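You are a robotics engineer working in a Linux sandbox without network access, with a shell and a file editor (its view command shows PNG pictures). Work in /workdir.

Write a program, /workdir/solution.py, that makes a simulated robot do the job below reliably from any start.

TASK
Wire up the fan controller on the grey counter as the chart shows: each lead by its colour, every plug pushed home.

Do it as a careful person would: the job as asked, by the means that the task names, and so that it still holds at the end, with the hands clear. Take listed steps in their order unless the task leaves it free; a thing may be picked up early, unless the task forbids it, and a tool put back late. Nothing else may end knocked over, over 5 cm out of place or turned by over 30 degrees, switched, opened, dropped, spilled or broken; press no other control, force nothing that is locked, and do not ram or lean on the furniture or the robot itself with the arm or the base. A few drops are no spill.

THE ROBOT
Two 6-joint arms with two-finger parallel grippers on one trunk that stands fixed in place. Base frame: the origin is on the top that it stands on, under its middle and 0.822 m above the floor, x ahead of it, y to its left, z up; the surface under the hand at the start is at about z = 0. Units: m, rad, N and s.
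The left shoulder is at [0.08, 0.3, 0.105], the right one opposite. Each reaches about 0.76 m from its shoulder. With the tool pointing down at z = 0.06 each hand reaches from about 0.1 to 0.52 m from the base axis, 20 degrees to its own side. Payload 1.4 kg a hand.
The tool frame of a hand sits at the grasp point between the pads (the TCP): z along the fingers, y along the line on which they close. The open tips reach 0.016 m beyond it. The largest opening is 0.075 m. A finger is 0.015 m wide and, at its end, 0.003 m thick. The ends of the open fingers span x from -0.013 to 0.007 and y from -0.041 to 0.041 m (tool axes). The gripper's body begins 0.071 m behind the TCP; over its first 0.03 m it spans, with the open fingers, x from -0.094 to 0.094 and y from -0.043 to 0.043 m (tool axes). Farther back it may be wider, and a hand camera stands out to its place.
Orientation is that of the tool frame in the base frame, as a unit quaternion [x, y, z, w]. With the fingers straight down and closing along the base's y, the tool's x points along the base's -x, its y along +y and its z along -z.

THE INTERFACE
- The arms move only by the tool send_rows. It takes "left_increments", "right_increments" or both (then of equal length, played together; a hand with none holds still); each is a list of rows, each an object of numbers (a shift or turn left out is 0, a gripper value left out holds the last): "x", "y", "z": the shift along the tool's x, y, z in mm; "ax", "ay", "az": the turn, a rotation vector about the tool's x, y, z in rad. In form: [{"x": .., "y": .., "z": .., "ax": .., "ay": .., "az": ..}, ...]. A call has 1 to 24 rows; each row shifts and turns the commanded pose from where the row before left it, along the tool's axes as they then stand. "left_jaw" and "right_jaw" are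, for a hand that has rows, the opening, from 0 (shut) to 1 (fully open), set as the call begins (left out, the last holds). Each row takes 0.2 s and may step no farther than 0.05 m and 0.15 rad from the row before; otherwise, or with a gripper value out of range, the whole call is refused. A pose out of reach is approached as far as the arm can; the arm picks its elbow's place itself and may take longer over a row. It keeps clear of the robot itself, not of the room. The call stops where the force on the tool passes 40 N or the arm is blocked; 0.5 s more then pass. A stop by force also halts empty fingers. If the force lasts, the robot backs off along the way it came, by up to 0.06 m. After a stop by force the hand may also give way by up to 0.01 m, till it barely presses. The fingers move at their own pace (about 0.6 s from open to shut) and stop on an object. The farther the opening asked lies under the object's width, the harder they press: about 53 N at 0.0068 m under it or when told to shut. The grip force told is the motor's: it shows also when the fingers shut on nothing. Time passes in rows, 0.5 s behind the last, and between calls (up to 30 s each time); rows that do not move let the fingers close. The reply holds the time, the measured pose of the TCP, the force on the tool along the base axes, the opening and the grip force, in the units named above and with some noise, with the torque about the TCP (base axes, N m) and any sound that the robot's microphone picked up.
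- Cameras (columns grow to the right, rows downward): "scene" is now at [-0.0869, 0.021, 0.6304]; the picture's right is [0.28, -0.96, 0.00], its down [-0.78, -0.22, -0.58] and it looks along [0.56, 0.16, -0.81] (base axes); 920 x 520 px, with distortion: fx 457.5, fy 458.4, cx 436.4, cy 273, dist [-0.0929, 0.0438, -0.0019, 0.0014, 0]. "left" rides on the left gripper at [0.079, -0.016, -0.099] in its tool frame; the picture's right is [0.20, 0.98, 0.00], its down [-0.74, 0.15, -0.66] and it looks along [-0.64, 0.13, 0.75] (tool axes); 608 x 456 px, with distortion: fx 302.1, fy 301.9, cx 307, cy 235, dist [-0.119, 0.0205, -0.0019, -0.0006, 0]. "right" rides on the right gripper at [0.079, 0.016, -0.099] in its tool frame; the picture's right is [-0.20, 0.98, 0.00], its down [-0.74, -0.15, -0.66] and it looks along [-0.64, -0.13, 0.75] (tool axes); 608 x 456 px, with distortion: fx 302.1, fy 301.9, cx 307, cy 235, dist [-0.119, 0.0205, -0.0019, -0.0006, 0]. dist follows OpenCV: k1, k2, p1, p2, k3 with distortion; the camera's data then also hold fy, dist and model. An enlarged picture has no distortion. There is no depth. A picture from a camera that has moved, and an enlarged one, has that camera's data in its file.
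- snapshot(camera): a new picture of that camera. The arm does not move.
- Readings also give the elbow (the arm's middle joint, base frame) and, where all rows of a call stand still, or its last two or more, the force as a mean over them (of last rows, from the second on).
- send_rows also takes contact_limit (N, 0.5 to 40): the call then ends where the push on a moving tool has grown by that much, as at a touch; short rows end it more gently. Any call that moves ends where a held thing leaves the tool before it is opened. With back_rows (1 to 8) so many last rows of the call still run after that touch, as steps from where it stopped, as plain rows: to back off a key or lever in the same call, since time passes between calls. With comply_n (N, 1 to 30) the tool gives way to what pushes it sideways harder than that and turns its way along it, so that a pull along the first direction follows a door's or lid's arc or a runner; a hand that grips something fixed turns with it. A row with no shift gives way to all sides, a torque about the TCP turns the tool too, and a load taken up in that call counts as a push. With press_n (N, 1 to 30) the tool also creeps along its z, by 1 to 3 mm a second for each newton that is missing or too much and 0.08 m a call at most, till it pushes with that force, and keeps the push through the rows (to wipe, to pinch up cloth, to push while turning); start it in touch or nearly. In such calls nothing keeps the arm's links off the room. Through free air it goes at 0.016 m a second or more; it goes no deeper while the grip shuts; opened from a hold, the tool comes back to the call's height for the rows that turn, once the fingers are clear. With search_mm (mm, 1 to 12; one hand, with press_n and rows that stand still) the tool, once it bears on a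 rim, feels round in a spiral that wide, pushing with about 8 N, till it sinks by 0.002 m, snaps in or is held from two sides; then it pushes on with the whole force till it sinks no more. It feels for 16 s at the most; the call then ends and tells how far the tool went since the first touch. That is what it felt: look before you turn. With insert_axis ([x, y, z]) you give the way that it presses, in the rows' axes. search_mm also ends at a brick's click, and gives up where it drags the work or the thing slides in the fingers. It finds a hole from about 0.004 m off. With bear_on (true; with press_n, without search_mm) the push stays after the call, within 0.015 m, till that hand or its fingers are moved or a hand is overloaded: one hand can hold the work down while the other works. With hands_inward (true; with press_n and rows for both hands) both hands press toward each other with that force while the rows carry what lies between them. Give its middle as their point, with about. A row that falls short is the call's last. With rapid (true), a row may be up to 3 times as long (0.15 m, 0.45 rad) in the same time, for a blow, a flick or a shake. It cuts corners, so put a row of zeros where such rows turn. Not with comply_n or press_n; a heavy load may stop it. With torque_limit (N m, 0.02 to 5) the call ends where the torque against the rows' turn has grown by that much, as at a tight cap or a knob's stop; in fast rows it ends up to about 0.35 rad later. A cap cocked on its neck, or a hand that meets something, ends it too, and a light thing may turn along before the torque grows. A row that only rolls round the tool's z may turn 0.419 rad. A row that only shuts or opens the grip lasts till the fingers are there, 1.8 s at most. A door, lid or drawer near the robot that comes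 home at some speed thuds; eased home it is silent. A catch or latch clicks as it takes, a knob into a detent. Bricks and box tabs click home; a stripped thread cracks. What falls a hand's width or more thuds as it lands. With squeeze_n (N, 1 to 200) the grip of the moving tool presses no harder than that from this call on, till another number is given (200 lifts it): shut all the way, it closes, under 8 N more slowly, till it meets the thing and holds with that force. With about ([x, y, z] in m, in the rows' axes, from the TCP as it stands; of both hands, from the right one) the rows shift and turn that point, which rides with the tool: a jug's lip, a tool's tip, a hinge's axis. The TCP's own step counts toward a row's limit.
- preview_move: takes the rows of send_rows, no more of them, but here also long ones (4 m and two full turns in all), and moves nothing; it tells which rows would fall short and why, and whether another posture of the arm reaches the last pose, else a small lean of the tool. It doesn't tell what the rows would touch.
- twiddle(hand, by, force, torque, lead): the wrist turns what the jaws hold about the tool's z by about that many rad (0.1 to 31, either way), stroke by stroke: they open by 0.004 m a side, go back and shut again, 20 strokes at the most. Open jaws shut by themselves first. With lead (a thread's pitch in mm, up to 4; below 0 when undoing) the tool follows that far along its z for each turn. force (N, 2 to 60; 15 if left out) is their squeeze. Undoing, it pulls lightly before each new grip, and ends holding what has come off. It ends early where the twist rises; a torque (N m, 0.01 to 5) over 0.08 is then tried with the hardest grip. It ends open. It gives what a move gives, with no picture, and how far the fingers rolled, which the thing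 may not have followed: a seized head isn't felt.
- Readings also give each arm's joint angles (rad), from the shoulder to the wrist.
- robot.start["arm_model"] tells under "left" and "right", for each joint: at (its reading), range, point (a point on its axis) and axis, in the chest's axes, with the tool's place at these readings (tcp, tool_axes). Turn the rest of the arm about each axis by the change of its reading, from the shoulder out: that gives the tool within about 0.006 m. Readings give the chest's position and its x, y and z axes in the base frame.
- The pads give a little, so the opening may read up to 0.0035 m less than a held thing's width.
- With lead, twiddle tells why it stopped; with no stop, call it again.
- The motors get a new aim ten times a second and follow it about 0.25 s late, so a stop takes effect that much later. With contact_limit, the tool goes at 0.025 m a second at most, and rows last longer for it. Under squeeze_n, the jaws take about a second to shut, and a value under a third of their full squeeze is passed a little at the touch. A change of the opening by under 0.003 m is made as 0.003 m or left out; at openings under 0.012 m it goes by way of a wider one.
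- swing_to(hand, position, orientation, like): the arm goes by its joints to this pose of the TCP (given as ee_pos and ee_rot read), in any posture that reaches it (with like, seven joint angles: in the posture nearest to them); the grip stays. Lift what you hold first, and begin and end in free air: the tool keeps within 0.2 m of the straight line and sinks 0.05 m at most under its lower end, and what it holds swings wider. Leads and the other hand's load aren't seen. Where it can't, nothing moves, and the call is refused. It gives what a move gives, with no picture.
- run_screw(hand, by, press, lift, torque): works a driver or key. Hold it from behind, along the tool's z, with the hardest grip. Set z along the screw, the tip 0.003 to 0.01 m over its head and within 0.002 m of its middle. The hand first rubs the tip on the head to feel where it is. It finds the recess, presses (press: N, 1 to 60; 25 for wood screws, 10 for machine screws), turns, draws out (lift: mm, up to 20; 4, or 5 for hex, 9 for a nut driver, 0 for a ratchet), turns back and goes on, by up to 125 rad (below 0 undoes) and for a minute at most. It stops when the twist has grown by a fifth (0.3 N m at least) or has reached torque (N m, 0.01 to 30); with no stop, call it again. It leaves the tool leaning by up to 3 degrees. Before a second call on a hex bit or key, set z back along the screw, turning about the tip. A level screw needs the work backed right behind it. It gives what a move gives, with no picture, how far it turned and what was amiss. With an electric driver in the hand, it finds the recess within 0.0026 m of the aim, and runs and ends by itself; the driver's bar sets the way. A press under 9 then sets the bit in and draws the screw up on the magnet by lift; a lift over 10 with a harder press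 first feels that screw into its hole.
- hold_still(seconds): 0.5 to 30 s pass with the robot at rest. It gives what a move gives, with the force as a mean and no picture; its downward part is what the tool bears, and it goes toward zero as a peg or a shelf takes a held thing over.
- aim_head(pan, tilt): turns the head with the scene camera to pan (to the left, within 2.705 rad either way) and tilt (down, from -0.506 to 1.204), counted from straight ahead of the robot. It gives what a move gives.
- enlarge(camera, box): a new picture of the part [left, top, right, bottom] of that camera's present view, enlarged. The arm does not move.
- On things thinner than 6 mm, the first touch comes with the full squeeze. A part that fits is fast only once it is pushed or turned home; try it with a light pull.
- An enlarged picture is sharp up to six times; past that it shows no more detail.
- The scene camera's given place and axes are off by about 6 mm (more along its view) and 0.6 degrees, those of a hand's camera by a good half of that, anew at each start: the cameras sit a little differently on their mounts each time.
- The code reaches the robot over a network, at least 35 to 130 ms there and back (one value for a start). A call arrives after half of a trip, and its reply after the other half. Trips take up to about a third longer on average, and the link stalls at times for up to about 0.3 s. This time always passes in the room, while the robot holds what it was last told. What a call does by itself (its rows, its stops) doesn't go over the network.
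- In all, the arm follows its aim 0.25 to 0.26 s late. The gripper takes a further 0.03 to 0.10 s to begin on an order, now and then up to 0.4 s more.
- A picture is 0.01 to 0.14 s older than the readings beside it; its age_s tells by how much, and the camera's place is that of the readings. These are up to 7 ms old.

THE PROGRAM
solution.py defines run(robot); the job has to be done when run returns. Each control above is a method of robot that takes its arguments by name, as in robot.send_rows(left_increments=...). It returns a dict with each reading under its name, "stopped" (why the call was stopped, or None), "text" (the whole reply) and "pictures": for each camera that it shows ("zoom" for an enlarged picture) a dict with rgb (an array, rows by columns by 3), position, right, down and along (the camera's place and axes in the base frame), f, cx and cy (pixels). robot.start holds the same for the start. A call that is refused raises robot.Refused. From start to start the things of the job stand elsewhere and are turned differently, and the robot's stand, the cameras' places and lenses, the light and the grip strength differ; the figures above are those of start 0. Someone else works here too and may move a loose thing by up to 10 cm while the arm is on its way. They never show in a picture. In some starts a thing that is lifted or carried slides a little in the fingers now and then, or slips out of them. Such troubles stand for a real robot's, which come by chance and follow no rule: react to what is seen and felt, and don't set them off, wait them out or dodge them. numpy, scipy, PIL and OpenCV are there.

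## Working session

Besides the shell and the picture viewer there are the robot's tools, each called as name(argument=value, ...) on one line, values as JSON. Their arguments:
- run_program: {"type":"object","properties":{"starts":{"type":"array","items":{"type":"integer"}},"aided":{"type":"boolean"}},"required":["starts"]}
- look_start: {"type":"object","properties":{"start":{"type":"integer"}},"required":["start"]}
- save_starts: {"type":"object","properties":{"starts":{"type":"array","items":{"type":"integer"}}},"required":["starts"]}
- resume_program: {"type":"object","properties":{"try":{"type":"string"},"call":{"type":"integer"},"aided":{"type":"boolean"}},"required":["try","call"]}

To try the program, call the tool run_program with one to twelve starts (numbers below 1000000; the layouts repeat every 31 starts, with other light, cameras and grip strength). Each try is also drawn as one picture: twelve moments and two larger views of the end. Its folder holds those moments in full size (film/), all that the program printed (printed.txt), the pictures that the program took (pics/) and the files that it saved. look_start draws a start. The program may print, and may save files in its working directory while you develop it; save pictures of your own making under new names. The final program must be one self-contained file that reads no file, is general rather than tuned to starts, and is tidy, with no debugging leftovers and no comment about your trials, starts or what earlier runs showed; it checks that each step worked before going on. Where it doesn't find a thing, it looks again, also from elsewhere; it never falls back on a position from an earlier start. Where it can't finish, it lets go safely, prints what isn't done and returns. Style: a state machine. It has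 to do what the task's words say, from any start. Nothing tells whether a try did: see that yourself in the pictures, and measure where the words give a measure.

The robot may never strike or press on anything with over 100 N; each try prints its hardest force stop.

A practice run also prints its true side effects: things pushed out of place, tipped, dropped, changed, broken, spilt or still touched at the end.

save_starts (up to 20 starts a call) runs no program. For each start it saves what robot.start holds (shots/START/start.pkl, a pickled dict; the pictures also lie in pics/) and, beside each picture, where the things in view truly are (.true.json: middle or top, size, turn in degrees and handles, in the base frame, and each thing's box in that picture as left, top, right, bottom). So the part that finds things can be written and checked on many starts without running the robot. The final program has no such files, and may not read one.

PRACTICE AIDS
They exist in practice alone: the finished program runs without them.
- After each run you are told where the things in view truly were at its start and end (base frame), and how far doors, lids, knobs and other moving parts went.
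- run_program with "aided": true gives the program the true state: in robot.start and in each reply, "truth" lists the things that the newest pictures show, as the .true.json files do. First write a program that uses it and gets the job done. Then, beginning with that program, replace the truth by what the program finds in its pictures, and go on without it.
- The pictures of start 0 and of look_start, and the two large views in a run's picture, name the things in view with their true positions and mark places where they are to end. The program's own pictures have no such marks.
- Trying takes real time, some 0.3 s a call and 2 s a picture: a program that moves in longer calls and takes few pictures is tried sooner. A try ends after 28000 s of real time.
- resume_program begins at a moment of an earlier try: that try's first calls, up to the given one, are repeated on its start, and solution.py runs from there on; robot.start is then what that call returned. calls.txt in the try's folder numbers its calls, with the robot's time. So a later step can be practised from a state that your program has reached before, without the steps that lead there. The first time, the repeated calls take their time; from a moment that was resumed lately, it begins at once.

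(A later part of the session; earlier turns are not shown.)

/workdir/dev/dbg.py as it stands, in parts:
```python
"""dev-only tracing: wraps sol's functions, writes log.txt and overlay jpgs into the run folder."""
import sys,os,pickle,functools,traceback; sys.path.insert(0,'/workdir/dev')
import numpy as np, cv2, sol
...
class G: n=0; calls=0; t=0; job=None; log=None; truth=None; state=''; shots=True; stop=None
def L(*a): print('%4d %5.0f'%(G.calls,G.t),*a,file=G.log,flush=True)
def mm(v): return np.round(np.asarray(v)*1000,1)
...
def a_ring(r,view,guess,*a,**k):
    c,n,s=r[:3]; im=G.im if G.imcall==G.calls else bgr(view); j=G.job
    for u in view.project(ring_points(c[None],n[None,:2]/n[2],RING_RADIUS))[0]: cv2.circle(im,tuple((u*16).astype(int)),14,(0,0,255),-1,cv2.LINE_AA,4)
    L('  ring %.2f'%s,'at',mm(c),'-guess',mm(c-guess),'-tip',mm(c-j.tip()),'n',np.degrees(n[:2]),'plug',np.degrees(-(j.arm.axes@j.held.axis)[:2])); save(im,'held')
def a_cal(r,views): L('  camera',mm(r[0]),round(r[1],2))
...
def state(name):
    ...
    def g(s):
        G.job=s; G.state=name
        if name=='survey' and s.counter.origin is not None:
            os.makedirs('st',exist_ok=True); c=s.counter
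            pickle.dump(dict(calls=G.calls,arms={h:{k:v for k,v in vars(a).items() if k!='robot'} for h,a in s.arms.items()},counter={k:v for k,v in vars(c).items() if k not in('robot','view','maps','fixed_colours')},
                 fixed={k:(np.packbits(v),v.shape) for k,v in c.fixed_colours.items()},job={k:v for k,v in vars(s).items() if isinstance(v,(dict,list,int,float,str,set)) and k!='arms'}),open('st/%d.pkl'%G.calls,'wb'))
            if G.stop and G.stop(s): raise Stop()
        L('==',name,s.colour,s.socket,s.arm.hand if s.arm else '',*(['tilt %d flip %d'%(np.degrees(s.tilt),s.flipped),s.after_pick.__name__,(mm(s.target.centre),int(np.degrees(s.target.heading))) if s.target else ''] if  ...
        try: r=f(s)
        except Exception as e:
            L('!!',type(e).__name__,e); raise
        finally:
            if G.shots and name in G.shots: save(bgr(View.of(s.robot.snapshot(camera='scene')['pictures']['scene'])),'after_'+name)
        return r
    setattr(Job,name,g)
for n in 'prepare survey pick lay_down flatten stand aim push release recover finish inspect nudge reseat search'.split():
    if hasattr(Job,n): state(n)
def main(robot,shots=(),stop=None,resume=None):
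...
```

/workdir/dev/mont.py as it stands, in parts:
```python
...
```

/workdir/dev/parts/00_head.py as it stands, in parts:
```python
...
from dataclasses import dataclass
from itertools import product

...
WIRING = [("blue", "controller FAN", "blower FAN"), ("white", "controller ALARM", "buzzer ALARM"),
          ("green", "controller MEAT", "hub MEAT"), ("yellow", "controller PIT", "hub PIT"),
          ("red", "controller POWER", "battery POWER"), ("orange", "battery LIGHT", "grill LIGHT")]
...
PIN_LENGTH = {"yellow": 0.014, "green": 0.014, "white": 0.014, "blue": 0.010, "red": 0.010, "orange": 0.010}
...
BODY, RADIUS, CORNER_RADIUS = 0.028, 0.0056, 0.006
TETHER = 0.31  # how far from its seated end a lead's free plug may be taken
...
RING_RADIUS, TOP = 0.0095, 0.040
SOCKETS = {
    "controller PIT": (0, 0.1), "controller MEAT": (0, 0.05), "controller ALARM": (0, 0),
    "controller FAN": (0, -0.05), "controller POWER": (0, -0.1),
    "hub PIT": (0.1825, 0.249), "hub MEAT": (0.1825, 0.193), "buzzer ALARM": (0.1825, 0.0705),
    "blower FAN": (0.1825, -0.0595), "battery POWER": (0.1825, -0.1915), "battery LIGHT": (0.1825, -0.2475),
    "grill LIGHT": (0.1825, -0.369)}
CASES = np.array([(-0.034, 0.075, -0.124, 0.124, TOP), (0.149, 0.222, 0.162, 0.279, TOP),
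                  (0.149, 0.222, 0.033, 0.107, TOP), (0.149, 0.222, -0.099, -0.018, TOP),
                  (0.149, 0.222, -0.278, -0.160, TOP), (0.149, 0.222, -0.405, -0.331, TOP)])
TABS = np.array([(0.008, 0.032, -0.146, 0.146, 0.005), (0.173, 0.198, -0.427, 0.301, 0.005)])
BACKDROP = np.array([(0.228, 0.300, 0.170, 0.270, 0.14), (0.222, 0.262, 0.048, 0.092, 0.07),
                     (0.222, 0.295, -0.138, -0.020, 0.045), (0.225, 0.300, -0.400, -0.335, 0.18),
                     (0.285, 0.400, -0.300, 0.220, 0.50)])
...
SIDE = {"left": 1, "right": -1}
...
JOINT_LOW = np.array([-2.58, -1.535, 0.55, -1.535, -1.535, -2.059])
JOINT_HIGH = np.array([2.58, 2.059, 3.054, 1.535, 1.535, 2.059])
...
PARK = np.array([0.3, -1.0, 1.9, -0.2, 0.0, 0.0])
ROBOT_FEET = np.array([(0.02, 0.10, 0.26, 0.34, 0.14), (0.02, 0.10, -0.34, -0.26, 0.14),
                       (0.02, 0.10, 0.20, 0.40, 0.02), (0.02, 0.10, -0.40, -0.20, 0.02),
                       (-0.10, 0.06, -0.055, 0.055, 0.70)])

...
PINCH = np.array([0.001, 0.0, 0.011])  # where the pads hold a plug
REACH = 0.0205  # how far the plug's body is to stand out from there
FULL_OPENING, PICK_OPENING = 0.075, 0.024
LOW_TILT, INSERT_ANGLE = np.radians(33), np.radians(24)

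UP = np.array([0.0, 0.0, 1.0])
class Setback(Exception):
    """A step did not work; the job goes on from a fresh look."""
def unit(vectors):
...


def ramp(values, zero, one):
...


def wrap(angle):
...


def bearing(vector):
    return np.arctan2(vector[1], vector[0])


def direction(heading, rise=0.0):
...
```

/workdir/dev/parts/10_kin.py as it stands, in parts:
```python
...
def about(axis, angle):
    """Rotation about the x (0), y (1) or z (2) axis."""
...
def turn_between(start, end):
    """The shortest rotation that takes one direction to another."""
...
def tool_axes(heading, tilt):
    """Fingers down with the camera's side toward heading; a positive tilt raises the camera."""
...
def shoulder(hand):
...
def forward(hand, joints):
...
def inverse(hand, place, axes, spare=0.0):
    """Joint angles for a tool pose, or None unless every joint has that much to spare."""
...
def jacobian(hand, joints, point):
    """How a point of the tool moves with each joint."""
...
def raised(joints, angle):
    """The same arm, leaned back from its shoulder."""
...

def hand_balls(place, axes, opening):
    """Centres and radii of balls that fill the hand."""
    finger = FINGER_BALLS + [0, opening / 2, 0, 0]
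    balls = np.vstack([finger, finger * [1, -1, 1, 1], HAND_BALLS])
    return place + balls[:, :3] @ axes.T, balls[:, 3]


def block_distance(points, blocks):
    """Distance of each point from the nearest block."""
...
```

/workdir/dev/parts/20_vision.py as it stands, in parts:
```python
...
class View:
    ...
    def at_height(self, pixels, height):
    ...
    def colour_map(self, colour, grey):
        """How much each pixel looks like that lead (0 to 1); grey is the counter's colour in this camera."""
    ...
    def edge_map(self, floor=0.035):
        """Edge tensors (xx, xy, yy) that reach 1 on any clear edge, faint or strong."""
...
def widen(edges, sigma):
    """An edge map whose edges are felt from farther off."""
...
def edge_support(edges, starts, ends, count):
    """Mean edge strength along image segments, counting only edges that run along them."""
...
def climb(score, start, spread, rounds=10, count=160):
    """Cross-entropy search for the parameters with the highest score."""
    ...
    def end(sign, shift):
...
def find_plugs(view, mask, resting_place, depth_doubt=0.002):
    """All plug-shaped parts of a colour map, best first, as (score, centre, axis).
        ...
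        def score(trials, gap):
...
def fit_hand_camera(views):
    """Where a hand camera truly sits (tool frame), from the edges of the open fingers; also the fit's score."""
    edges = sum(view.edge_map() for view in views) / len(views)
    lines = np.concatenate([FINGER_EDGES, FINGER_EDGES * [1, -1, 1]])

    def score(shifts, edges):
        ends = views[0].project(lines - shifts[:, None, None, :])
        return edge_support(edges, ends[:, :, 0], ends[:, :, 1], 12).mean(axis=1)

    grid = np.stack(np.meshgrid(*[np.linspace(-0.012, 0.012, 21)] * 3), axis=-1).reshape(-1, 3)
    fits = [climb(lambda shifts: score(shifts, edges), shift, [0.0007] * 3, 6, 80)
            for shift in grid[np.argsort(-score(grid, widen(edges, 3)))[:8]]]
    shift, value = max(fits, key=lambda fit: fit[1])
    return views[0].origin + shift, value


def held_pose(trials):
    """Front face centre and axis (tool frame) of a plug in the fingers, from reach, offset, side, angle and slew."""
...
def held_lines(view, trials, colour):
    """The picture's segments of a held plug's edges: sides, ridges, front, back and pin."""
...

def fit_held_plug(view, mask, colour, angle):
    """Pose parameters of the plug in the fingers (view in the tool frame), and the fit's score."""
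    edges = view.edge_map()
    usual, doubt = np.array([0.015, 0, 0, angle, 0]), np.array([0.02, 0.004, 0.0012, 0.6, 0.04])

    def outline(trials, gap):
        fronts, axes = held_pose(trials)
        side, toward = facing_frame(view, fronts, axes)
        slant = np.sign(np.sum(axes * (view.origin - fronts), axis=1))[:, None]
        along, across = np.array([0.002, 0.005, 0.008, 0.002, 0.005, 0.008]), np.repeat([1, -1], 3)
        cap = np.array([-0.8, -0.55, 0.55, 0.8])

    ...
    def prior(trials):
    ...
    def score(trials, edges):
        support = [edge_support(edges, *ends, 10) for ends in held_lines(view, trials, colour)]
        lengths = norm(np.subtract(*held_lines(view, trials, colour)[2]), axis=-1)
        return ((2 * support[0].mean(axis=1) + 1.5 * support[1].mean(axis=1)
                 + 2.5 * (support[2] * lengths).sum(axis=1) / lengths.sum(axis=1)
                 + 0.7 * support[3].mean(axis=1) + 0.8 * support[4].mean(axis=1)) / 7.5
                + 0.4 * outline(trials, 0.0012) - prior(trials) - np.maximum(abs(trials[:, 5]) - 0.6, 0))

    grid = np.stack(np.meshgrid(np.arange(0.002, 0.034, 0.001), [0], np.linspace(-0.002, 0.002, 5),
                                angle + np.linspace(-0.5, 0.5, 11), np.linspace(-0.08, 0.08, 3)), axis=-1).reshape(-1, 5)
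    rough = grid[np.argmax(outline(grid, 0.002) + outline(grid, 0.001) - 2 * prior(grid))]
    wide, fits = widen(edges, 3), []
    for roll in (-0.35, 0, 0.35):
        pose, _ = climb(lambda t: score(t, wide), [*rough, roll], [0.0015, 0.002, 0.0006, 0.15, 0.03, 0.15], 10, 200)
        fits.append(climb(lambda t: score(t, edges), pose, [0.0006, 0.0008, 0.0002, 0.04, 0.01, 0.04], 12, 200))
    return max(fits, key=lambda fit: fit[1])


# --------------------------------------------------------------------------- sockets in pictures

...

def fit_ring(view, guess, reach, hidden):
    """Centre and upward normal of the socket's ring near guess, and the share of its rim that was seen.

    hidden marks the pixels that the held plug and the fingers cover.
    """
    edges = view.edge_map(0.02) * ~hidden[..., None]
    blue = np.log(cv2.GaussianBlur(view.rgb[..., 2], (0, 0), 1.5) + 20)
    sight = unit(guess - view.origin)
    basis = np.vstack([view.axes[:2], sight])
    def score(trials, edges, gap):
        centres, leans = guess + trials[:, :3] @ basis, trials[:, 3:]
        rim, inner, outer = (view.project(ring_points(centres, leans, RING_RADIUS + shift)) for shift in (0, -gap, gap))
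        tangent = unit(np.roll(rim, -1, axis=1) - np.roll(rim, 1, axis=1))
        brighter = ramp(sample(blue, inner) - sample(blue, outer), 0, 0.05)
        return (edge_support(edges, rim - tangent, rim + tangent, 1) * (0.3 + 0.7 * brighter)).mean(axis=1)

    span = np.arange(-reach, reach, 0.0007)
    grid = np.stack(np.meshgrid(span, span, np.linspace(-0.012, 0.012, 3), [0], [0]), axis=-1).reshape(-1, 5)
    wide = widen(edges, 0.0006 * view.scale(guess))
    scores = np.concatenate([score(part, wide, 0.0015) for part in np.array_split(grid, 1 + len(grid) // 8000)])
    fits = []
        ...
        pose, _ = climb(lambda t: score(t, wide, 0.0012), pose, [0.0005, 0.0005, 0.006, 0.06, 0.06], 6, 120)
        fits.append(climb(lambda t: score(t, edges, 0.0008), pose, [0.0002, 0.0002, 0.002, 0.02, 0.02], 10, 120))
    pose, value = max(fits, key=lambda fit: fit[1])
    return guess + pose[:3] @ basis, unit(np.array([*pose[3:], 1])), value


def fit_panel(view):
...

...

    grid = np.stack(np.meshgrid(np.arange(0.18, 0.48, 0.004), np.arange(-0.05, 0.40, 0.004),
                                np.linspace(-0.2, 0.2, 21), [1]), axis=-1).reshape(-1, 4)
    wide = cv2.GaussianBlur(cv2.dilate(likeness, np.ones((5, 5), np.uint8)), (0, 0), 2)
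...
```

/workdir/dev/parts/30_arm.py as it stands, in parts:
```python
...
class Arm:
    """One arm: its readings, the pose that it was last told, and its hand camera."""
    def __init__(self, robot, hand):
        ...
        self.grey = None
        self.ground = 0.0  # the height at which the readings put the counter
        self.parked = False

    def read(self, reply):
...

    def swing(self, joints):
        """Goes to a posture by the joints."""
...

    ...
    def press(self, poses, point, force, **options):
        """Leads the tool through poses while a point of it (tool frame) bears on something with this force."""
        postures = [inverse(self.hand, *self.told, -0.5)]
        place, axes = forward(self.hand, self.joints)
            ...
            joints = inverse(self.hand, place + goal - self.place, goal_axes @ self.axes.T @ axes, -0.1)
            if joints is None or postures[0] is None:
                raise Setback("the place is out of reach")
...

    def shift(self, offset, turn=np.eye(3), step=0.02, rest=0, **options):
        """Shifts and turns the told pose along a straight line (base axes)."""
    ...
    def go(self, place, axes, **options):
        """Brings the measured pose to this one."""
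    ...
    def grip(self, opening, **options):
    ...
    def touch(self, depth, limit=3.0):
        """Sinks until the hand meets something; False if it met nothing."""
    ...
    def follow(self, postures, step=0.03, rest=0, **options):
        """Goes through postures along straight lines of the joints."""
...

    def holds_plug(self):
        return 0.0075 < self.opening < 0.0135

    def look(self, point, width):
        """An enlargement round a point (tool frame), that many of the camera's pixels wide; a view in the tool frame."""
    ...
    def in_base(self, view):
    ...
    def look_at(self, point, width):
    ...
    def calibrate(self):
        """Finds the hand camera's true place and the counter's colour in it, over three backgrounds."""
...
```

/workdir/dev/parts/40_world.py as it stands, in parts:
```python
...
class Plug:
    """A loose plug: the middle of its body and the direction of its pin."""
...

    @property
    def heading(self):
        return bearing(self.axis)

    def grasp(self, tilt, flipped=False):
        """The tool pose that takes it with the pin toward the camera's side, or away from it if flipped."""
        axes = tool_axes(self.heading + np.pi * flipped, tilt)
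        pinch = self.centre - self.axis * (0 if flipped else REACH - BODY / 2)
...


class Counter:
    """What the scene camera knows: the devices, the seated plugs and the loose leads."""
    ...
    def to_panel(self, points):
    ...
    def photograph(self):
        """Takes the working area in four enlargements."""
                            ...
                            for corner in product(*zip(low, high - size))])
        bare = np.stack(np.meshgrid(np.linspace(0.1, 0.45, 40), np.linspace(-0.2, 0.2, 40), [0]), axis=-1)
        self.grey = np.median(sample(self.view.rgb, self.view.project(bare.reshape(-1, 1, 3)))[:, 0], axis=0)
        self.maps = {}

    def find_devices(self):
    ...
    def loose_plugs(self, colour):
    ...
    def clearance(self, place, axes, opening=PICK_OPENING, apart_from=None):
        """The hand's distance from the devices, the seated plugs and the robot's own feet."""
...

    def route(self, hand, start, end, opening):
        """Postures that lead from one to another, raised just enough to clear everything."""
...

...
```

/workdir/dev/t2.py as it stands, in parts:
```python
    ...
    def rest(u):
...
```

```bash
cd /workdir; cat $(ls -d runs/* | tail -1)/log.txt | cut -c1-190 | tail -n +11
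```

```text
   9    44   held 1.03 [18.  -2.6 -0. ] [57.9 -0.6 -9. ]
   9    44   ring 0.84 at [332.8  74.3  42.1] -guess [ 0.3 -0.1 -0.2] -tip [-0.7 -0.4 -4.6] n [1.3 3.7] plug [ 25.5 -18.2]
  10    46      . send_ l 9  p [340.4  69.7  76. ] F [0.3 0.  5.5] w 10.7 
  11    48      . send_ l 5  p [340.7  70.9  76.1] F [ 2.1 -0.9  1.5] w 10.7 
  11    48 lag [-3.1  2.1  2.7 34.8  1.6 -1.1] JtF [-0.8  1.5  2.7 46.8  9.6 -2.6]
  12    48   held 1.07 [18.  -2.5 -0. ] [58.  -0.6 -9. ]
  12    48   ring 0.82 at [333.3  75.9  41.9] -guess [ 0.5  1.6 -0.1] -tip [ 0.6 -0.5  1. ] n [1.4 3.9] plug [ 25.8 -18.5]
  13    50      . send_ l 5 {'squeeze_n': 2, 'left_jaw': 0.0} p [340.9  70.9  76. ] F [ 1.1 -1.6  1.6] w 11.6 
  14    51      . send_ l 3  p [341.1  71.3  76.1] F [ 1.5 -1.1  0.7] w 11.6 
  14    51 lag [-1.9  0.9  2.  39.5 -1.   1. ] JtF [-0.1  0.8  1.9 37.   1.4 -0.1]
  15    52      . send_ l 3  p [340.5  71.9  76.8] F [ 2.3 -3.5  1. ] w 11.6 
  15    52 lag [-1.6 -5.9  8.1 42.7 -0.8  0.9] JtF [  1.5   1.2   3.7  77.2 -19.1   7. ]
  16    54      . send_ l 3  p [338.9  73.7  78.1] F [ 2.5 -3.1  1.7] w 11.6 
  16    54 lag [-1.2 -2.4  6.3 44.5 -1.2  2.4] JtF [  1.    1.8   4.1  78.7 -12.6   4.8]
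  17    55      . send_ l 3  p [337.7  74.7  79.1] F [ 2.3 -2.7  1.3] w 11.6 
  17    55 lag [-2.4 -7.8 11.3 40.5 -5.7  0.9] JtF [ 0.8  1.4  3.5 69.5 -9.8  3.9]
  18    56      . send_ l 3  p [335.2  75.7  79.7] F [ 1.1 -1.2  1.5] w 11.6 
  18    56 lag [-1.9  0.3  2.9 49.3 -5.4  0.7] JtF [ 0.3  1.4  2.3 36.5 -3.6  1.5]
  19    57      . send_ l 3  p [334.4  77.4  80.6] F [ 1.2 -2.7  1.5] w 11.5 
  19    57 lag [-1.  -3.4  8.  46.2 -4.3  2.6] JtF [  1.6   1.5   3.1  55.  -20.3   7.1]
  20    57   held 1.06 [18.4 -3.4 -0.2] [ 41.1  -0.9 -16.3]
  20    57   ring 0.82 at [333.4  76.6  42.4] -guess [0.1 0.7 0.5] -tip [ 0.2 -0.4  0.3] n [1.2 3.5] plug [13.4 -8.3]
  21    59      . send_ l 3  p [334.3  77.3  80.7] F [ 2.2 -1.9  1.5] w 11.5 
  21    59 lag [ 0.1  1.4  4.2 36.  -2.2  1.4] JtF [ 0.1  1.5  3.2 59.9 -1.4  1. ]
  22    60      . send_ l 3  p [334.2  77.3  80.7] F [ 1.7 -2.5  2.6] w 11.5 
  22    60 lag [ 1.  -2.3  4.2 37.  -1.7  2.1] JtF [  1.    2.5   4.1  65.  -13.2   4.9]
  23    61      . send_ l 3  p [333.2  77.9  80.6] F [ 1.2 -2.7  3. ] w 11.4 
  23    61 lag [ 1.6  1.1  2.6 40.3 -1.3  2.6] JtF [  1.6   2.8   4.2  62.3 -20.3   7.2]
  24    62      . send_ l 3  p [333.3  78.1  80.6] F [ 1.5 -2.7  1.9] w 11.4 
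  24    62 lag [ 2.9 -3.9  6.4 38.6  0.1  3.6] JtF [  1.3   1.8   3.5  61.2 -17.4   6.2]
  25    64      . send_ l 3  p [332.1  79.4  80.7] F [ 1.5 -1.1  1.6] w 11.0 
  25    64 lag [ 2.6 -4.5  5.2 35.6  0.1  3.2] JtF [-0.1  1.5  2.6 41.4  1.3 -0. ]
  26    65      . send_ l 3  p [331.8  79.7  80.7] F [ 1.1 -1.9  1.1] w 11.0 
  26    65 lag [ 1.9 -4.2  7.7 34.  -0.7  2.6] JtF [  0.9   1.1   2.3  42.5 -11.8   4.2]
  27    65   held 1.01 [17.7 -3.4 -0.5] [ 36.   -0.7 -28.5]
  27    65   ring 0.82 at [333.4  76.8  42.6] -guess [-0.1  0.2  0.2] -tip [ 0.7 -0.7  0.1] n [1.4 3.5] plug [ 9.3 -5.3]
  28    66      . send_ l 3  p [331.9  79.8  80.6] F [ 0.3 -2.7  0.4] w 11.0 
  28    66 lag [-1.7  1.5  4.2 35.6 -4.7  2.2] JtF [  2.2   0.5   1.7  36.9 -28.8   9.7]
  29    67      . send_ l 3  p [331.9  79.8  80.6] F [-0.3 -2.   0.9] w 11.0 
  29    67 lag [ 0.8 -2.5  6.7 32.4 -3.3  2.4] JtF [  2.    0.8   1.4  22.9 -26.3   8.7]
  30    68      . send_ l 3  p [331.7  80.   80.7] F [ 0.5 -1.2  0. ] w 11.0 
  30    68 lag [ 1.2 -4.2  8.5 29.9 -5.   2.7] JtF [ 0.7  0.1  0.8 20.7 -9.3  3.2]
  31    70      . send_ l 3  p [331.4  79.9  80.8] F [ 1.6 -1.1  0.9] w 11.0 
  31    70 lag [ 1.8 -3.2  7.2 33.5  0.4  4.9] JtF [-0.2  0.9  2.1 39.4  2.2 -0.3]
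  32    71      . send_ l 3  p [331.5  80.4  80.7] F [ 1.1 -2.7  1.3] w 11.0 
  32    71 lag [-0.4 -3.2  8.2 31.  -6.3  1.4] JtF [  1.6   1.3   2.8  52.5 -21.4   7.4]
  33    72      . send_ l 3  p [331.5  80.5  80.7] F [ 1.5 -2.7  2.9] w 11.0 
  33    72 lag [ 0.6 -6.1 10.8 30.9 -4.7  2.4] JtF [  1.3   2.7   4.3  65.8 -17.7   6.3]
  34    72   held 1.03 [17.5 -3.4 -0.6] [ 35.5  -1.4 -28.6]
  34    72   ring 0.82 at [333.6  76.8  42.3] -guess [ 0.2 -0.  -0.3] -tip [ 1.4 -1.1 -0.4] n [1.3 3.5] plug [ 9.4 -4.6]
  35    74      . send_ l 3  p [331.3  80.   80.6] F [ 1.7 -2.6  1.8] w 11.0 
  35    74 lag [ 2.   1.5  2.2 36.2 -0.2  2.7] JtF [  1.1   1.7   3.5  62.3 -14.4   5.3]
  36    75      . send_ l 3  p [331.2  80.1  80.6] F [ 1.8 -1.7  1. ] w 11.0 
  36    75 lag [-0.3 -0.8  6.3 34.1 -2.5  2.2] JtF [ 0.2  1.   2.5 49.6 -3.   1.4]
  37    76      . send_ l 3  p [331.4  80.4  80.7] F [ 0.3 -1.3  0.1] w 11.0 
  37    76 lag [ 0.3 -2.8  6.6 33.4 -2.1  3.3] JtF [  1.    0.2   0.8  19.5 -12.4   4.2]
  38    77      . send_ l 3  p [331.1  80.4  80.9] F [ 0.8 -1.1 -0.1] w 11.0 
  38    77 lag [-0.7 -4.2  8.5 33.5 -2.5  2.4] JtF [ 0.4 -0.   0.9 23.3 -5.3  2. ]
  39    78      . send_ l 3  p [331.   80.4  80.9] F [ 1.1 -1.7  0.3] w 11.0 
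  39    78 lag [-0.4 -6.7 12.5 27.4 -2.8  3.4] JtF [ 0.7  0.4  1.6 36.3 -9.5  3.5]
  40    79      . send_ l 3  p [330.8  80.4  80.8] F [ 2.1 -1.8  1.6] w 11.0 
  40    79 lag [-0.2 -8.  14.  28.8 -2.7  3.6] JtF [ 0.1  1.6  3.2 57.8 -1.4  1. ]
  41    79   held 0.96 [17.8 -3.8 -0.4] [32.9 -1.9 29.7]
  41    79   ring 0.82 at [333.4  76.2  42.3] -guess [-0.1 -0.6 -0. ] -tip [ 0.8 -0.5 -0.1] n [1.3 3.6] plug [ 8.  -2.5]
```

```bash
cd /workdir; cat dev/t5.py | head -40; ls runs/026_start0/pics | head; nproc; cat dev/data.py; cat runs/026_start0/pics/*020*.json | head -30 | tr -d '\n ' | cut -c1-600
```

```text
exec(open('/workdir/dev/t3.py').read().split('V=tv')[0])
c=load('shots/0/pics/000_left.png'); K=np.array([[c['f'],0,c['cx']],[0,c['fy'],c['cy']],[0,0,1]]); K2=np.array([[740,0,304],[0,740,265],[0,0,1.]])
m=cv2.initUndistortRectifyMap(K,np.array(c['dist'],float),None,K2,(608,454),cv2.CV_32FC1); im=cv2.remap(c['rgb'],*m,cv2.INTER_CUBIC)
O,s=fit_hand_camera([View(im.astype(np.float32),[0.079,-0.016,-0.099],AX['left'],740,[304,265])]); print(O,s)
ims=[]
for f,ang in [('runs/014_start0/pics/%03d_zoom.png'%i,0.45) for i in (35,38,40,42,44)]+[('runs/013_start0/pics/034_zoom.png',0.45),('runs/007_start0/pics/032_zoom.png',0.95),('runs/008_start0/pics/014_zoom.png',0.95),('runs/015_start0/pics/051_zoom.png',0.45)]:
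    B=View.of(load(f)); V=View(B.rgb,O,AX['left'],B.focal,B.centre)
    if V.rgb.shape[1]!=608: continue
    t0=time.time(); mask=V.colour_map('yellow',np.array([150,152,152.])); p,s=fit_held_plug(V,mask,'yellow',ang)
    fr,ax=held_pose(p[None]); tip=fr[0]+0.014*ax[0]
    print(f[5:8],f[-12:-9],'%.1fs %.2f'%(time.time()-t0,s),(p[:3]*1000).round(1),np.degrees(p[3:]).round(1),'tip',(tip*1000).round(1),V.project(tip).round(1))
    im=bgr(V)
    for A,Bq in held_lines(V,p[None],'yellow'):
        for a,b in zip(A[0],Bq[0]): cv2.line(im,tuple((a*16).astype(int)),tuple((b*16).astype(int)),(255,0,255),1,cv2.LINE_AA,4)
    cv2.circle(im,tuple(V.project(tip).astype(int)),2,(0,255,0),-1)
    if '014_s' in f or '015_s' in f:
        R=B.axes.T@AX['left']; tipw=B.origin+R@(tip-O); t0=time.time()
        g=B.at_height(V.project(tip),tipw[2]-0.003)
        cen,n,s=fit_ring(B,g,0.015,cv2.dilate((mask>0.5).astype(np.uint8),np.ones((9,9)))>0)
        print('      ring %.1fs %.2f'%(time.time()-t0,s),((cen-tipw)*1000).round(1),np.degrees(n[:2]).round(1),'plug up',np.degrees(-(R@ax[0])[:2]).round(1))
        for u in B.project(ring_points(cen[None],n[None,:2]/n[2],RING_RADIUS))[0]: cv2.circle(im,tuple((u*16).astype(int)),12,(0,0,255),-1,cv2.LINE_AA,4)
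    ims.append(im)
mont(ims,3,1,'view/m0.png')
043_scene.json
043_scene.png
045_zoom.json
045_zoom.png
049_zoom.json
049_zoom.png
051_zoom.json
051_zoom.png
054_zoom.json
054_zoom.png
2
import sys,glob,pickle,time; sys.path.insert(0,'/workdir/dev')
from sol import *
from rect import load
from mont import mont
def mosaic(vs):
    f=vs[0].focal
    lo=np.min([-v.centre/v.focal for v in vs],0); hi=np.max([(np.array(v.rgb.shape[1::-1])-v.centre)/v.focal for v in vs],0)
    size=((hi-lo)*f).astype(int); M=np.zeros((size[1],size[0],3),np.float32)
    for v in vs:
        s=f/v.focal; A=np.array([[s,0,-lo[0]*f-s*v.centre[0]],[0,s,-lo[1]*f-s*v.centre[1]]])
        cv2.warpAffine(v.rgb,A,tuple(size),M,borderMode=cv2.BORDER_TRANSPARENT)
    return View(M,vs[0].origin,vs[0].axes,f,-lo*f)
def scenes():
    for d in sorted(glob.glob('/workdir/runs/016_*')):
        T=pickle.load(open(d+'/truth.pkl','rb'))
        V=mosaic([View.of(load(d+'/pics/%03d_zoom.png'%i)) for i in (7,8,9,10)])
        g=np.stack(np.meshgrid(np.linspace(0.1,0.45,40),np.linspace(-0.2,0.2,40),[0]),-1).reshape(-1,1,3)
        yield d,T,V,np.median(sample(V.rgb,V.project(g))[:,0],0)
def bgr(V): return np.ascontiguousarray(np.clip(V.rgb,0,255)[:,:,::-1].astype(np.uint8))cat: 'runs/026_start0/pics/*020*.json': No such file or directory
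```

```bash
cd /workdir; python - <<'EOF'
p='dev/parts/20_vision.py'; s=open(p).read()
s=s.replace('''def fit_held_plug(view, mask, colour, angle):
    """Pose parameters of the plug in the fingers (view in the tool frame), and the fit's score."""
    edges = view.edge_map()
''','''def fit_held_plug(view, mask, colour, angle, last=None):
    """Pose parameters of the plug in the fingers (view in the tool frame), and the fit's score."""
    edges = view.edge_map()
    wide = widen(edges, 3)
''')
s=s.replace('''        support = [edge_support(edges, *ends, 10) for ends in held_lines(view, trials, colour)]
        lengths = norm(np.subtract(*held_lines(view, trials, colour)[2]), axis=-1)
''','''        lines = held_lines(view, trials, colour)
        support = [edge_support(edges, *ends, 10) for ends in lines]
        lengths = norm(np.subtract(*lines[2]), axis=-1)
''')
old=s[s.index("    grid = np.stack(np.meshgrid(np.arange(0.002, 0.034"):s.index("# --------------------------------------------------------------------------- sockets in")]
new='''    def refine(pose):
        pose, _ = climb(lambda t: score(t, wide), pose, [0.0015, 0.002, 0.0006, 0.15, 0.03, 0.15], 10, 170)
        return climb(lambda t: score(t, edges), pose, [0.0006, 0.0008, 0.0002, 0.04, 0.01, 0.04], 11, 170)

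    fits = [] if last is None else [refine([*last[:3], angle, *last[4:]])]
    if not fits or fits[0][1] < 0.9:
        grid = lattice(np.arange(0.002, 0.034, 0.001), [0], np.linspace(-0.002, 0.002, 5),
                       angle + np.linspace(-0.5, 0.5, 11), np.linspace(-0.08, 0.08, 3))
        rough = grid[np.argmax(outline(grid, 0.002) + outline(grid, 0.001) - 2 * prior(grid))]
        fits += [refine([*rough, roll]) for roll in (-0.35, 0, 0.35)]
    return max(fits, key=lambda fit: fit[1])


'''
s=s.replace(old,new)
s=s.replace("grid = np.stack(np.meshgrid(*[np.linspace(-0.012, 0.012, 21)] * 3), axis=-1).reshape(-1, 3)","grid = lattice(*[np.linspace(-0.012, 0.012, 21)] * 3)")
s=s.replace("grid = np.stack(np.meshgrid(span, span, np.linspace(-0.012, 0.012, 3), [0], [0]), axis=-1).reshape(-1, 5)","grid = lattice(span, span, np.linspace(-0.012, 0.012, 3) if reach > 0.01 else [0], *(up[:2, None] / up[2]))")
s=s.replace('''    grid = np.stack(np.meshgrid(np.arange(0.18, 0.48, 0.004), np.arange(-0.05, 0.40, 0.004),
                                np.linspace(-0.2, 0.2, 21), [1]), axis=-1).reshape(-1, 4)''','''    grid = lattice(np.arange(0.18, 0.48, 0.004), np.arange(-0.05, 0.40, 0.004), np.linspace(-0.2, 0.2, 21), [1])''')
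s=s.replace("def fit_ring(view, guess, reach, hidden):","def fit_ring(view, guess, up, reach, hidden):")
s=s.replace('''[0.0002, 0.0002, 0.002, 0.02, 0.02], 10, 120))
''','''[0.0002, 0.0002, 0.002, 0.02, 0.02], 10, 120))
        if fits[-1][1] > 0.6:
            break
''')
open(p,'w').write(s)
p='dev/parts/00_head.py'; s=open(p).read()
s=s.replace('''def bearing(''','''def lattice(*values):
    """Every combination of these values, one to a row."""
    return np.stack(np.meshgrid(*values), axis=-1).reshape(-1, len(values))


def bearing(''')
s=s.replace("LOW_TILT, INSERT_ANGLE = np.radians(33), np.radians(24)","""LIGHT_GRIP, FIRM_GRIP = 1.5, 200
PICK_TILTS = np.radians([33, 24, 14, 4])  # the more the hand is tilted, the less the plug has to be turned later
INSERT_TILT, STEEPEST_TILT, UPRIGHT_ENOUGH = np.radians([23, 42, 32])""").replace("REACH = 0.0205","REACH = 0.021")
s=s.replace('''ROBOT_FEET = np.array([(0.02, 0.10, 0.26, 0.34, 0.14), (0.02, 0.10, -0.34, -0.26, 0.14),''','''ROBOT_FEET = np.array([(0.01, 0.11, 0.25, 0.35, 0.15), (0.01, 0.11, -0.35, -0.25, 0.15),''').replace("(-0.10, 0.06, -0.055, 0.055, 0.70)","(-0.10, 0.07, -0.07, 0.07, 0.70)")
open(p,'w').write(s)
p='dev/parts/10_kin.py'; s=open(p).read()
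s=s.replace('''def hand_balls(''','''def at_height(hand, joints, height):
    """The same arm with its tool at this height, by the shoulder and the elbow alone."""
    joints = joints.copy()
    goal = np.array([*forward(hand, joints)[0][:2], height])
    for _ in range(5):
        slopes = jacobian(hand, joints, np.zeros(3))[:, 1:3]
        joints[1:3] += np.clip(np.linalg.lstsq(slopes, goal - forward(hand, joints)[0], rcond=None)[0], -0.3, 0.3)
    return np.clip(joints, JOINT_LOW + 0.02, JOINT_HIGH - 0.02)


def hand_balls(''')
open(p,'w').write(s)
p='dev/parts/40_world.py'; s=open(p).read()
old=s[s.index("    def route("):]
new='''    def route(self, hand, postures, opening):
        """A way through postures at the lowest height that clears everything."""
        def room(joints):
            place, axes = forward(hand, joints)
            centres, radii = hand_balls(place, axes, opening)
            return min(self.clearance(place, axes, opening), (centres[:, 2] - radii).min() - 0.03)

        level = [start + (end - start) * part for start, end in zip(postures, postures[1:])
                 for part in np.linspace(0, 1, 7)]
        for height in (0.08, 0.11, 0.14, 0.17, 0.21):
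            way = [at_height(hand, joints, height) for joints in level]
            if all(room(joints) > 0.03 for joints in way[1:-1]):
                break
        return [postures[0], *way, postures[-1]]
'''
s=s.replace(old,new)
s=s.replace("bare = np.stack(np.meshgrid(np.linspace(0.1, 0.45, 40), np.linspace(-0.2, 0.2, 40), [0]), axis=-1)","bare = lattice(np.linspace(0.1, 0.45, 40), np.linspace(-0.2, 0.2, 40), [0])").replace("bare.reshape(-1, 1, 3)","bare[:, None]")
open(p,'w').write(s)
p='dev/parts/30_arm.py'; s=open(p).read()
s=s.replace("        self.ground = 0.0  # the height at which the readings put the counter\n","        self.offsets = []  # places as the scene camera gave them, and how far off this hand found them\n")
s=s.replace('''    def holds_plug(self):''','''    def own_place(self, place):
        """Where this arm's readings will put a place that the scene camera gave."""
        weights = [1 / (0.05 ** 2 + norm(place - seen) ** 2) for seen, _ in self.offsets]
        return place + sum(weight * offset for weight, (_, offset) in zip(weights, self.offsets)) / (5 + sum(weights))

    def holds_plug(self):''')
open(p,'w').write(s)
EOF
cat > dev/parts/50_job.py <<'EOF'


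# --------------------------------------------------------------------------- the job

class Held:
    """A plug in the fingers (tool frame)."""

    def __init__(self, colour, pose, score):
        self.pose, self.score, self.reach, self.angle = pose, score, pose[0], pose[3]
        (self.front,), (self.axis,) = held_pose(pose[None])
        self.tip = self.front + PIN_LENGTH[colour] * self.axis

    @property
    def lean(self):
        """How far from upright it is to meet its socket: one that lies across the fingers is stood up there."""
        if self.angle < UPRIGHT_ENOUGH:
            return 0.0
        return self.angle - np.clip(self.angle - UPRIGHT_ENOUGH, INSERT_TILT, STEEPEST_TILT)


@dataclass
class Plan:
    """How a plug is to be taken, and where to lay it down if it cannot go straight to its socket."""
    cost: float
    plug: Plug
    hand: str
    tilt: float
    flipped: bool = False
    rest: Plug = None


class Job:
    """The state machine: each state is a method that returns the next one."""

    def __init__(self, robot):
        self.robot = robot
        self.arms = {hand: Arm(robot, hand) for hand in SIDE}
        self.counter = Counter(robot)
        self.attempts = dict.fromkeys(SOCKETS, 0)
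        self.colour = self.socket = self.other_end = None
        self.plan = self.arm = self.held = self.ring = self.up = None
        self.approaches = 0

    def run(self):
        state = self.prepare
        while state:
            try:
                state = state()
            except (Setback, self.robot.Refused) as trouble:
                print(f"{self.colour} lead, {self.socket}: {trouble}")
                state = self.recover

    # ---- moving about

    def travel(self, *poses, opening=None):
        arm = self.arm
        goals = [inverse(arm.hand, *pose) for pose in poses]
        if goals[-1] is None:
            raise Setback("the place is out of reach")
        if arm.parked:
            arm.swing(raised(goals[-1], 0.6))
            postures = [arm.posture, goals[-1]]
        else:
            postures = self.counter.route(arm.hand, [arm.posture] + [goal for goal in goals if goal is not None],
                                          PICK_OPENING)
        if not arm.follow(postures, opening=opening):
            raise Setback("the arm was stopped on its way")

    def park(self, arm):
        if not arm.parked:
            arm.swing(raised(arm.joints, 0.5))
            arm.swing(PARK)
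            arm.parked = True

    # ---- planning

    def can_take(self, hand, plug, tilt, flipped=False):
        place, axes = plug.grasp(tilt, flipped)
        return (inverse(hand, place, axes, 0.08) is not None and inverse(hand, place + 0.05 * UP, axes, 0.05) is not None
                and self.counter.clearance(place, axes) > (0.002 if plug.centre[2] > TOP else 0.004))

    def insertion(self, hand):
        """Cost and heading of the best way for this arm to work at the present socket; None if there is none."""
        socket, options = self.counter.socket(self.socket), []
        for turn in np.linspace(-0.8, 0.8, 9):
            heading = bearing(shoulder(hand) - socket) + turn
            axes = tool_axes(heading, -INSERT_TILT)
            place = socket + REACH * UP - axes @ PINCH
            if all(inverse(hand, place + rise * UP, axes, 0.1) is not None for rise in (0, 0.04)):
                room = min(self.counter.clearance(place + 0.01 * UP, axes), 0.02)
                options.append((0.01 * abs(turn) - room - min(self.counter.arch_distance(place, axes), 0.03), heading))
        return min(options, default=None)

    def spots(self):
        """Places on the open counter that the present lead can reach, and a measure of the clutter there."""
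        counter = self.counter
        grid = lattice(np.arange(0.10, 0.50, 0.025), np.arange(-0.35, 0.58, 0.025), [0.006])
        blocks = np.vstack([CASES, TABS, BACKDROP])
        free = (block_distance(counter.to_panel(grid), blocks) > 0.035) & (block_distance(grid, ROBOT_FEET) > 0.04)
        if self.other_end in counter.seated:
            free &= norm(grid - counter.socket(self.other_end), axis=1) < TETHER - 0.04
        return grid[free], counter.clutter([colour for colour in PIN_LENGTH if colour != self.colour])

    def resting_poses(self, plug):
        """Places and directions for a plug to be laid down in, the cheapest first."""
        spots, clutter = self.spots()
        options = []
        for heading in np.radians(np.arange(0, 360, 15)):
            axis = direction(heading)
            crowding = np.max([ramp(clutter(spots + along * axis), 0.02, 0.008)
                               for along in (0.02, 0, -0.02, -0.04)], axis=0)
            costs = norm(spots - plug.centre, axis=1) + 0.06 * abs(wrap(heading - plug.heading)) + 0.15 * crowding
            options += [(cost, Plug(spot, axis)) for cost, spot in zip(costs, spots)]
        return sorted(options, key=lambda option: option[0])

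    def plans(self, plug):
        """Ways to get this plug into a hand that can seat it."""
        def ready(option):
            return any(all(self.can_take(hand, Plug(option.centre, direction(option.heading + turn)), PICK_TILTS[1])
                           for turn in (0, 0.3, -0.3)) for hand in hands)

        def best_tilt(hand, tilts, flipped):
            return next((tilt for tilt in tilts if self.can_take(hand, plug, tilt, flipped)), None)

        costs = {hand: way[0] for hand in SIDE if (way := self.insertion(hand))}
        hands = [hand for hand in costs if costs[hand] < min(costs.values()) + 0.02]
        found = [Plan(5 * (costs[hand] - min(costs.values())) + 0.3 * (PICK_TILTS[0] - tilt), plug, hand, tilt)
                 for hand in hands if (tilt := best_tilt(hand, PICK_TILTS, False)) is not None]
        if found:
            return found
        poses = self.resting_poses(plug)
        for hand, flipped in product(SIDE, (False, True)):
            tilt = best_tilt(hand, np.radians([0, 15, -15, 30, -30]), flipped)
            if tilt is not None:
                found += islice((Plan(0.5 + cost, plug, hand, tilt, flipped, option) for cost, option in poses
                                 if self.can_take(hand, option, tilt, flipped) and ready(option)), 1)
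        return found

    # ---- looking with the hand camera

    def sight_plug(self, expected, width, tolerance, depth_doubt):
        """The loose plug near the expected one."""
        view = self.arm.look_at(expected.centre, width)
        found = find_plugs(view, view.colour_map(self.colour, self.arm.grey),
                           lambda pixel: view.at_height(pixel, expected.centre[2]), depth_doubt)
        near = [Plug(centre, direction(bearing(axis)), score) for score, centre, axis in found
                if score > 0.65 and norm(centre - expected.centre) < tolerance]
        return min(near, default=None, key=lambda plug: norm(plug.centre - expected.centre) - 0.1 * plug.score)

    def sight_held(self, angle, width=170):
        """Fits the plug in the fingers in a close picture, which it returns."""
        arm, last = self.arm, self.held
        view = arm.look(PINCH + (last.reach + 0.003 if last else 0.018) * np.array([np.sin(angle), 0, np.cos(angle)]), width)
        self.held = Held(self.colour, *fit_held_plug(view, view.colour_map(self.colour, arm.grey), self.colour, angle,
                                                     last and last.pose))
        if not arm.holds_plug() or self.held.score < 0.55:
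            raise Setback("the plug is not properly in the fingers")
        return view

    def sight_socket(self, reach=0.005, width=170, turned=0.0):
        """Fits the held plug and the socket's ring in one picture."""
        view = self.sight_held(self.held.angle - turned, width)
        hidden = np.zeros(view.rgb.shape[:2], np.uint8)
        corners = [ends[0] for line in held_lines(view, self.held.pose[None], self.colour)[:4] for ends in line]
        cv2.fillConvexPoly(hidden, cv2.convexHull(np.vstack(corners).astype(np.int32)), 1)
        self.ring, self.up, score = fit_ring(self.arm.in_base(view), self.ring, self.up, reach,
                                             cv2.dilate(hidden, np.ones((7, 7))) > 0)
        if score < 0.4:
            raise Setback("the socket is not seen under the plug")

    @property
    def tip(self):
        return self.arm.place + self.arm.axes @ self.held.tip

    @property
    def depth(self):
        """How far the pin's tip is below the socket's face."""
        return (self.ring - self.tip) @ self.up

    @property
    def miss(self):
        """How far the pin's tip is beside the hole."""
        return norm(np.cross(self.ring - self.tip, self.up))

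    @property
    def lean(self):
        """How far the pin points toward the camera's side, from straight into the socket."""
        return np.arcsin(np.cross(-self.up, self.arm.axes @ self.held.axis) @ self.arm.axes[:, 1])

    # ---- states

    def prepare(self):
        for arm in self.arms.values():
            arm.calibrate()
            self.park(arm)
        for pan, tilt in ((0.28, 0.98), (0.2, 0.9), (0.36, 1.04)):
            self.counter.aim(pan, tilt)
            if self.counter.find_devices():
                return self.survey
        print("Not done: the controller and its devices were not found.")
        return None

    def survey(self):
        """Chooses the next empty socket, finds a plug for it and decides how to take it."""
        empty = [(colour, socket, other) for colour, *ends in WIRING for socket, other in (ends, ends[::-1])
                 if socket not in self.counter.seated and self.attempts[socket] < 4]
        if not empty:
            return self.finish
        self.colour, self.socket, self.other_end = empty[0]
        self.attempts[self.socket] += 1
        for arm in self.arms.values():
            self.park(arm)
        self.counter.photograph()
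        plugs = self.counter.loose_plugs(self.colour)[:1 if self.other_end in self.counter.seated else 2]
        plans = [plan for plug in plugs if plug.score > 0.65 for plan in self.plans(plug)]
        if not plans:
            raise Setback("no plug lies where a hand can take it")
        self.plan = min(plans, key=lambda plan: plan.cost - min(plan.plug.score, 0.9))
        self.arm, self.held = self.arms[self.plan.hand], None
        return self.pick

    def pick(self):
        """Comes down over the plug in steps, looking each time, and takes it near its rear end."""
        arm, plan = self.arm, self.plan
        plug = Plug(arm.own_place(plan.plug.centre), direction(plan.plug.heading))
        place, axes = plug.grasp(plan.tilt, plan.flipped)
        self.travel((place + 0.05 * UP, axes), opening=PICK_OPENING)
        for height, width, tolerance in ((0.022, 380, 0.05), (0.012, 220, 0.025)):
            plug = self.sight_plug(plug, width, tolerance, 0.004)
            if plug is None:
                raise Setback("the plug is not where it was")
            place, axes = plug.grasp(plan.tilt, plan.flipped)
            arm.shift((place - arm.place) * [1, 1, 0], axes @ arm.axes.T)
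            arm.go(place + height * UP, axes, step=0.01)
        for _ in range(3):
            arm.touch(0.03)
            ground = min(centre[2] - radius for centre, radius in zip(*hand_balls(arm.place, arm.axes, PICK_OPENING)))
            plug = self.sight_plug(Plug(np.array([*plug.centre[:2], ground + RADIUS]), plug.axis), 200, 0.02, 0.001) or plug
            place, axes = plug.grasp(plan.tilt, plan.flipped)
            error = (place - arm.place) * [1, 1, 0]
            if abs(error @ plug.axis) < 0.003 and norm(error) < 0.005 and abs(axes[:, 1] @ arm.axes[:, 0]) < 0.2:
                break
            arm.shift(0.012 * UP)
            arm.shift((place - arm.place) * [1, 1, 0], about(2, wrap(bearing(axes[:, 1]) - bearing(arm.axes[:, 1]))))
        arm.grip(0, squeeze_n=FIRM_GRIP)
        if not arm.holds_plug():
            raise Setback("the fingers missed the plug")
        offset = plug.centre - plan.plug.centre
        if norm(offset) < 0.03:
            arm.offsets.append((plan.plug.centre, offset))
        arm.shift(0.04 * UP, step=0.01)
        if plan.rest:
            return self.lay_down
        self.sight_held(np.pi / 2 - plan.tilt)
        return self.carry

    def lay_down(self):
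        """Puts the plug where a hand can take it for seating."""
        arm, plan = self.arm, self.plan
        place, axes = plan.rest.grasp(plan.tilt, plan.flipped)
        self.travel((place + 0.04 * UP, axes))
        arm.shift(-0.018 * UP)
        arm.touch(0.04)
        arm.grip(PICK_OPENING)
        arm.shift(0.05 * UP, step=0.01)
        return self.survey

    def carry(self):
        """Brings the plug over its socket; a second plug goes by way of the first, clear of the other leads."""
        arm = self.arm
        self.ring, self.up, self.approaches = arm.own_place(self.counter.socket(self.socket)), UP, 0
        axes = tool_axes(self.insertion(arm.hand)[1], self.held.lean - self.held.angle)
        stops = [self.counter.socket(self.other_end) + 0.1 * UP] if self.other_end in self.counter.seated else []
        self.travel(*[(point - axes @ self.held.tip, axes) for point in stops + [self.ring + 0.035 * UP]])
        arm.shift(-0.015 * UP, rest=2)
        self.sight_socket(0.022, 300)
        arm.offsets.append((self.counter.socket(self.socket), self.ring - self.counter.socket(self.socket)))
        return self.aim

    def aim(self):
        """Brings the pin's tip just over the hole."""
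        arm = self.arm
        self.approaches += 1
        if self.approaches > 8:
            raise Setback("the plug does not go in")
        lean = self.held.lean
        for _ in range(6):
            ahead = unit(np.cross(arm.axes[:, 1], -self.up))
            turn = turn_between(arm.axes @ self.held.axis, ahead * np.sin(lean) - self.up * np.cos(lean))
            straight = np.trace(turn) > 1 + 2 * np.cos(0.04)
            if straight and self.miss < 0.001 and -0.006 < self.depth:
                break
            height = 0.0035 if straight and self.miss < 0.005 else 0.007
            arm.shift(self.ring + height * self.up - arm.place - turn @ (self.tip - arm.place), turn, step=0.002, rest=2)
            self.sight_socket()
        arm.shift(self.ring - 0.002 * self.up - self.tip, step=0.001, rest=1)
        return self.stand if lean else self.push

    def back_off(self):
        arm = self.arm
        arm.press([(arm.place + (self.depth + 0.005) * self.up, arm.axes)], self.held.tip, np.zeros(3))
        self.sight_socket()
        return self.aim

    def stand(self):
        """With the pin's tip caught in the hole, leads the hand round it in a light grip till the plug is upright."""
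        arm, effort = self.arm, 1.4
        arm.press([(arm.place, arm.axes)], self.held.tip, 2.5 * arm.axes @ self.held.axis)
        self.sight_socket()
        if self.miss > 0.002:
            return self.back_off
        arm.grip(0, squeeze_n=LIGHT_GRIP)
        for _ in range(8):
            lean, tip, axis = self.lean, self.tip, arm.axes @ self.held.axis
            step, length = min(lean + 0.03, 0.25), (self.held.tip - PINCH) @ self.held.axis
            turns = [Rotation.from_rotvec(-arm.axes[:, 1] * step * part) for part in (0, 1 / 3, 2 / 3, 1)]
            poses = [(arm.place + length * (axis - turn.apply(axis) * (1 - 0.1 * turn.magnitude())), arm.axes)
                     for turn in turns]
            axis = turns[2].apply(axis)
            arm.press(poses, self.held.tip, 1.5 * axis + effort * np.cross(arm.axes[:, 1], axis))
            self.sight_socket(turned=step / 2)
            if self.lean < 0.05 or self.miss > 0.003 or self.held.reach < 0.013:
                break
            effort += 0.5 * (lean - self.lean < 0.6 * step)
        arm.press([(arm.place, arm.axes)], self.held.tip, -1.5 * self.up)
        arm.grip(0, squeeze_n=FIRM_GRIP)
        return self.push

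    def push(self):
        """Pushes the plug home, once its pin is seen to stand in the hole."""
        arm = self.arm
        arm.heard = ""
        arm.press([(arm.place - 0.001 * self.up, arm.axes)], self.held.tip, -3 * self.up)
        self.sight_socket()
        if self.held.lean or abs(self.lean) > 0.09 or self.miss > 0.0015 or self.depth < 0.001:
            return self.back_off
        for force in range(6, 31, 3):
            arm.press([(arm.place - 0.001 * self.up, arm.axes)], self.held.tip, -force * self.up)
            if arm.stopped or "snap" in arm.heard and arm.force @ self.up > 14:
                break
        self.sight_socket()
        if self.depth < PIN_LENGTH[self.colour] - 0.002:
            return self.back_off
        self.counter.seated[self.socket] = self.colour
        return self.release

    def release(self):
        arm = self.arm
        arm.press([(arm.place, arm.axes)], self.held.tip, -1.0 * self.up)
        arm.grip(PICK_OPENING)
        arm.shift(-0.08 * arm.axes[:, 2], step=0.01, contact_limit=5)
        return self.survey

    def recover(self):
        arm = self.arm
        if arm and not arm.parked:
            arm.grip(PICK_OPENING, squeeze_n=FIRM_GRIP)
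            arm.shift(0.04 * UP, step=0.01)
        return self.survey

    def finish(self):
        for arm in self.arms.values():
            self.park(arm)
        missing = [socket for socket in SOCKETS if socket not in self.counter.seated]
        print("Not done: no plug is home in " + ", ".join(missing) if missing else "All twelve plugs are home.")
        return None


def run(robot):
    Job(robot).run()
EOF
python - <<'EOF'
p='/workdir/dev/parts/00_head.py'; s=open(p).read()
s=s.replace("from itertools import product","from itertools import islice, product"); open(p,'w').write(s)
p='/workdir/dev/parts/30_arm.py'; s=open(p).read()
s=s.replace('''    def swing(self, joints):''','''    @property
    def posture(self):
        """The joint angles that the arm was last told."""
        joints = inverse(self.hand, *self.told, -0.5)
        return self.joints if joints is None else joints

    def swing(self, joints):''')
s=s.replace("postures = [inverse(self.hand, *self.told, -0.5)]","postures = [self.posture]").replace("if joints is None or postures[0] is None:","if joints is None:")
open(p,'w').write(s)
p='/workdir/dev/parts/40_world.py'; s=open(p).read()
s=s.replace('''    def route(''','''    def arch_distance(self, place, axes):
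        """The hand's distance from the arches that the finished leads make."""
        part = np.linspace(0, np.pi, 30)[:, None]
        arches = [self.socket(start) + (self.socket(end) - self.socket(start)) * (1 - np.cos(part)) / 2
                  + (0.04 + 0.15 * np.sin(part)) * UP for _, start, end in WIRING if {start, end} <= set(self.seated)]
        centres, radii = hand_balls(place, axes, PICK_OPENING)
        return min(((norm(arch[:, None] - centres, axis=-1) - radii).min() for arch in arches), default=1.0)

    def route(''')
open(p,'w').write(s)
p='/workdir/dev/dbg.py'; s=open(p).read()
s=s.replace("mm(c-j.tip())","mm(c-j.tip)")
s=s.replace("['tilt %d flip %d'%(np.degrees(s.tilt),s.flipped),s.after_pick.__name__,(mm(s.target.centre),int(np.degrees(s.target.heading))) if s.target else '']","['tilt %d flip %d'%(np.degrees(s.plan.tilt),s.plan.flipped),(mm(s.plan.rest.centre),int(np.degrees(s.plan.rest.heading))) if s.plan.rest else '']")
s=s.replace("'prepare survey pick lay_down flatten stand aim push release recover finish inspect nudge reseat search'","'prepare survey pick lay_down carry back_off stand aim push release recover finish inspect nudge reseat search'")
s=s.replace("print('%4d %5.0f'%(G.calls,G.t)","print('%4d %4.0f %4.0f'%(G.calls,G.t,time.time()-T0)").replace("import sys,os,","import time; T0=time.time()\nimport sys,os,")
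open(p,'w').write(s)
EOF
sh dev/build.sh
cat > solution.py <<'EOF'
import sys; sys.path.insert(0,'/workdir/dev')
import dbg
def run(robot): dbg.main(robot,shots=('carry','release'),stop=lambda j:len(j.counter.seated)>=4 or sum(j.attempts.values())>=7)
EOF
```

```text
(no output)
```

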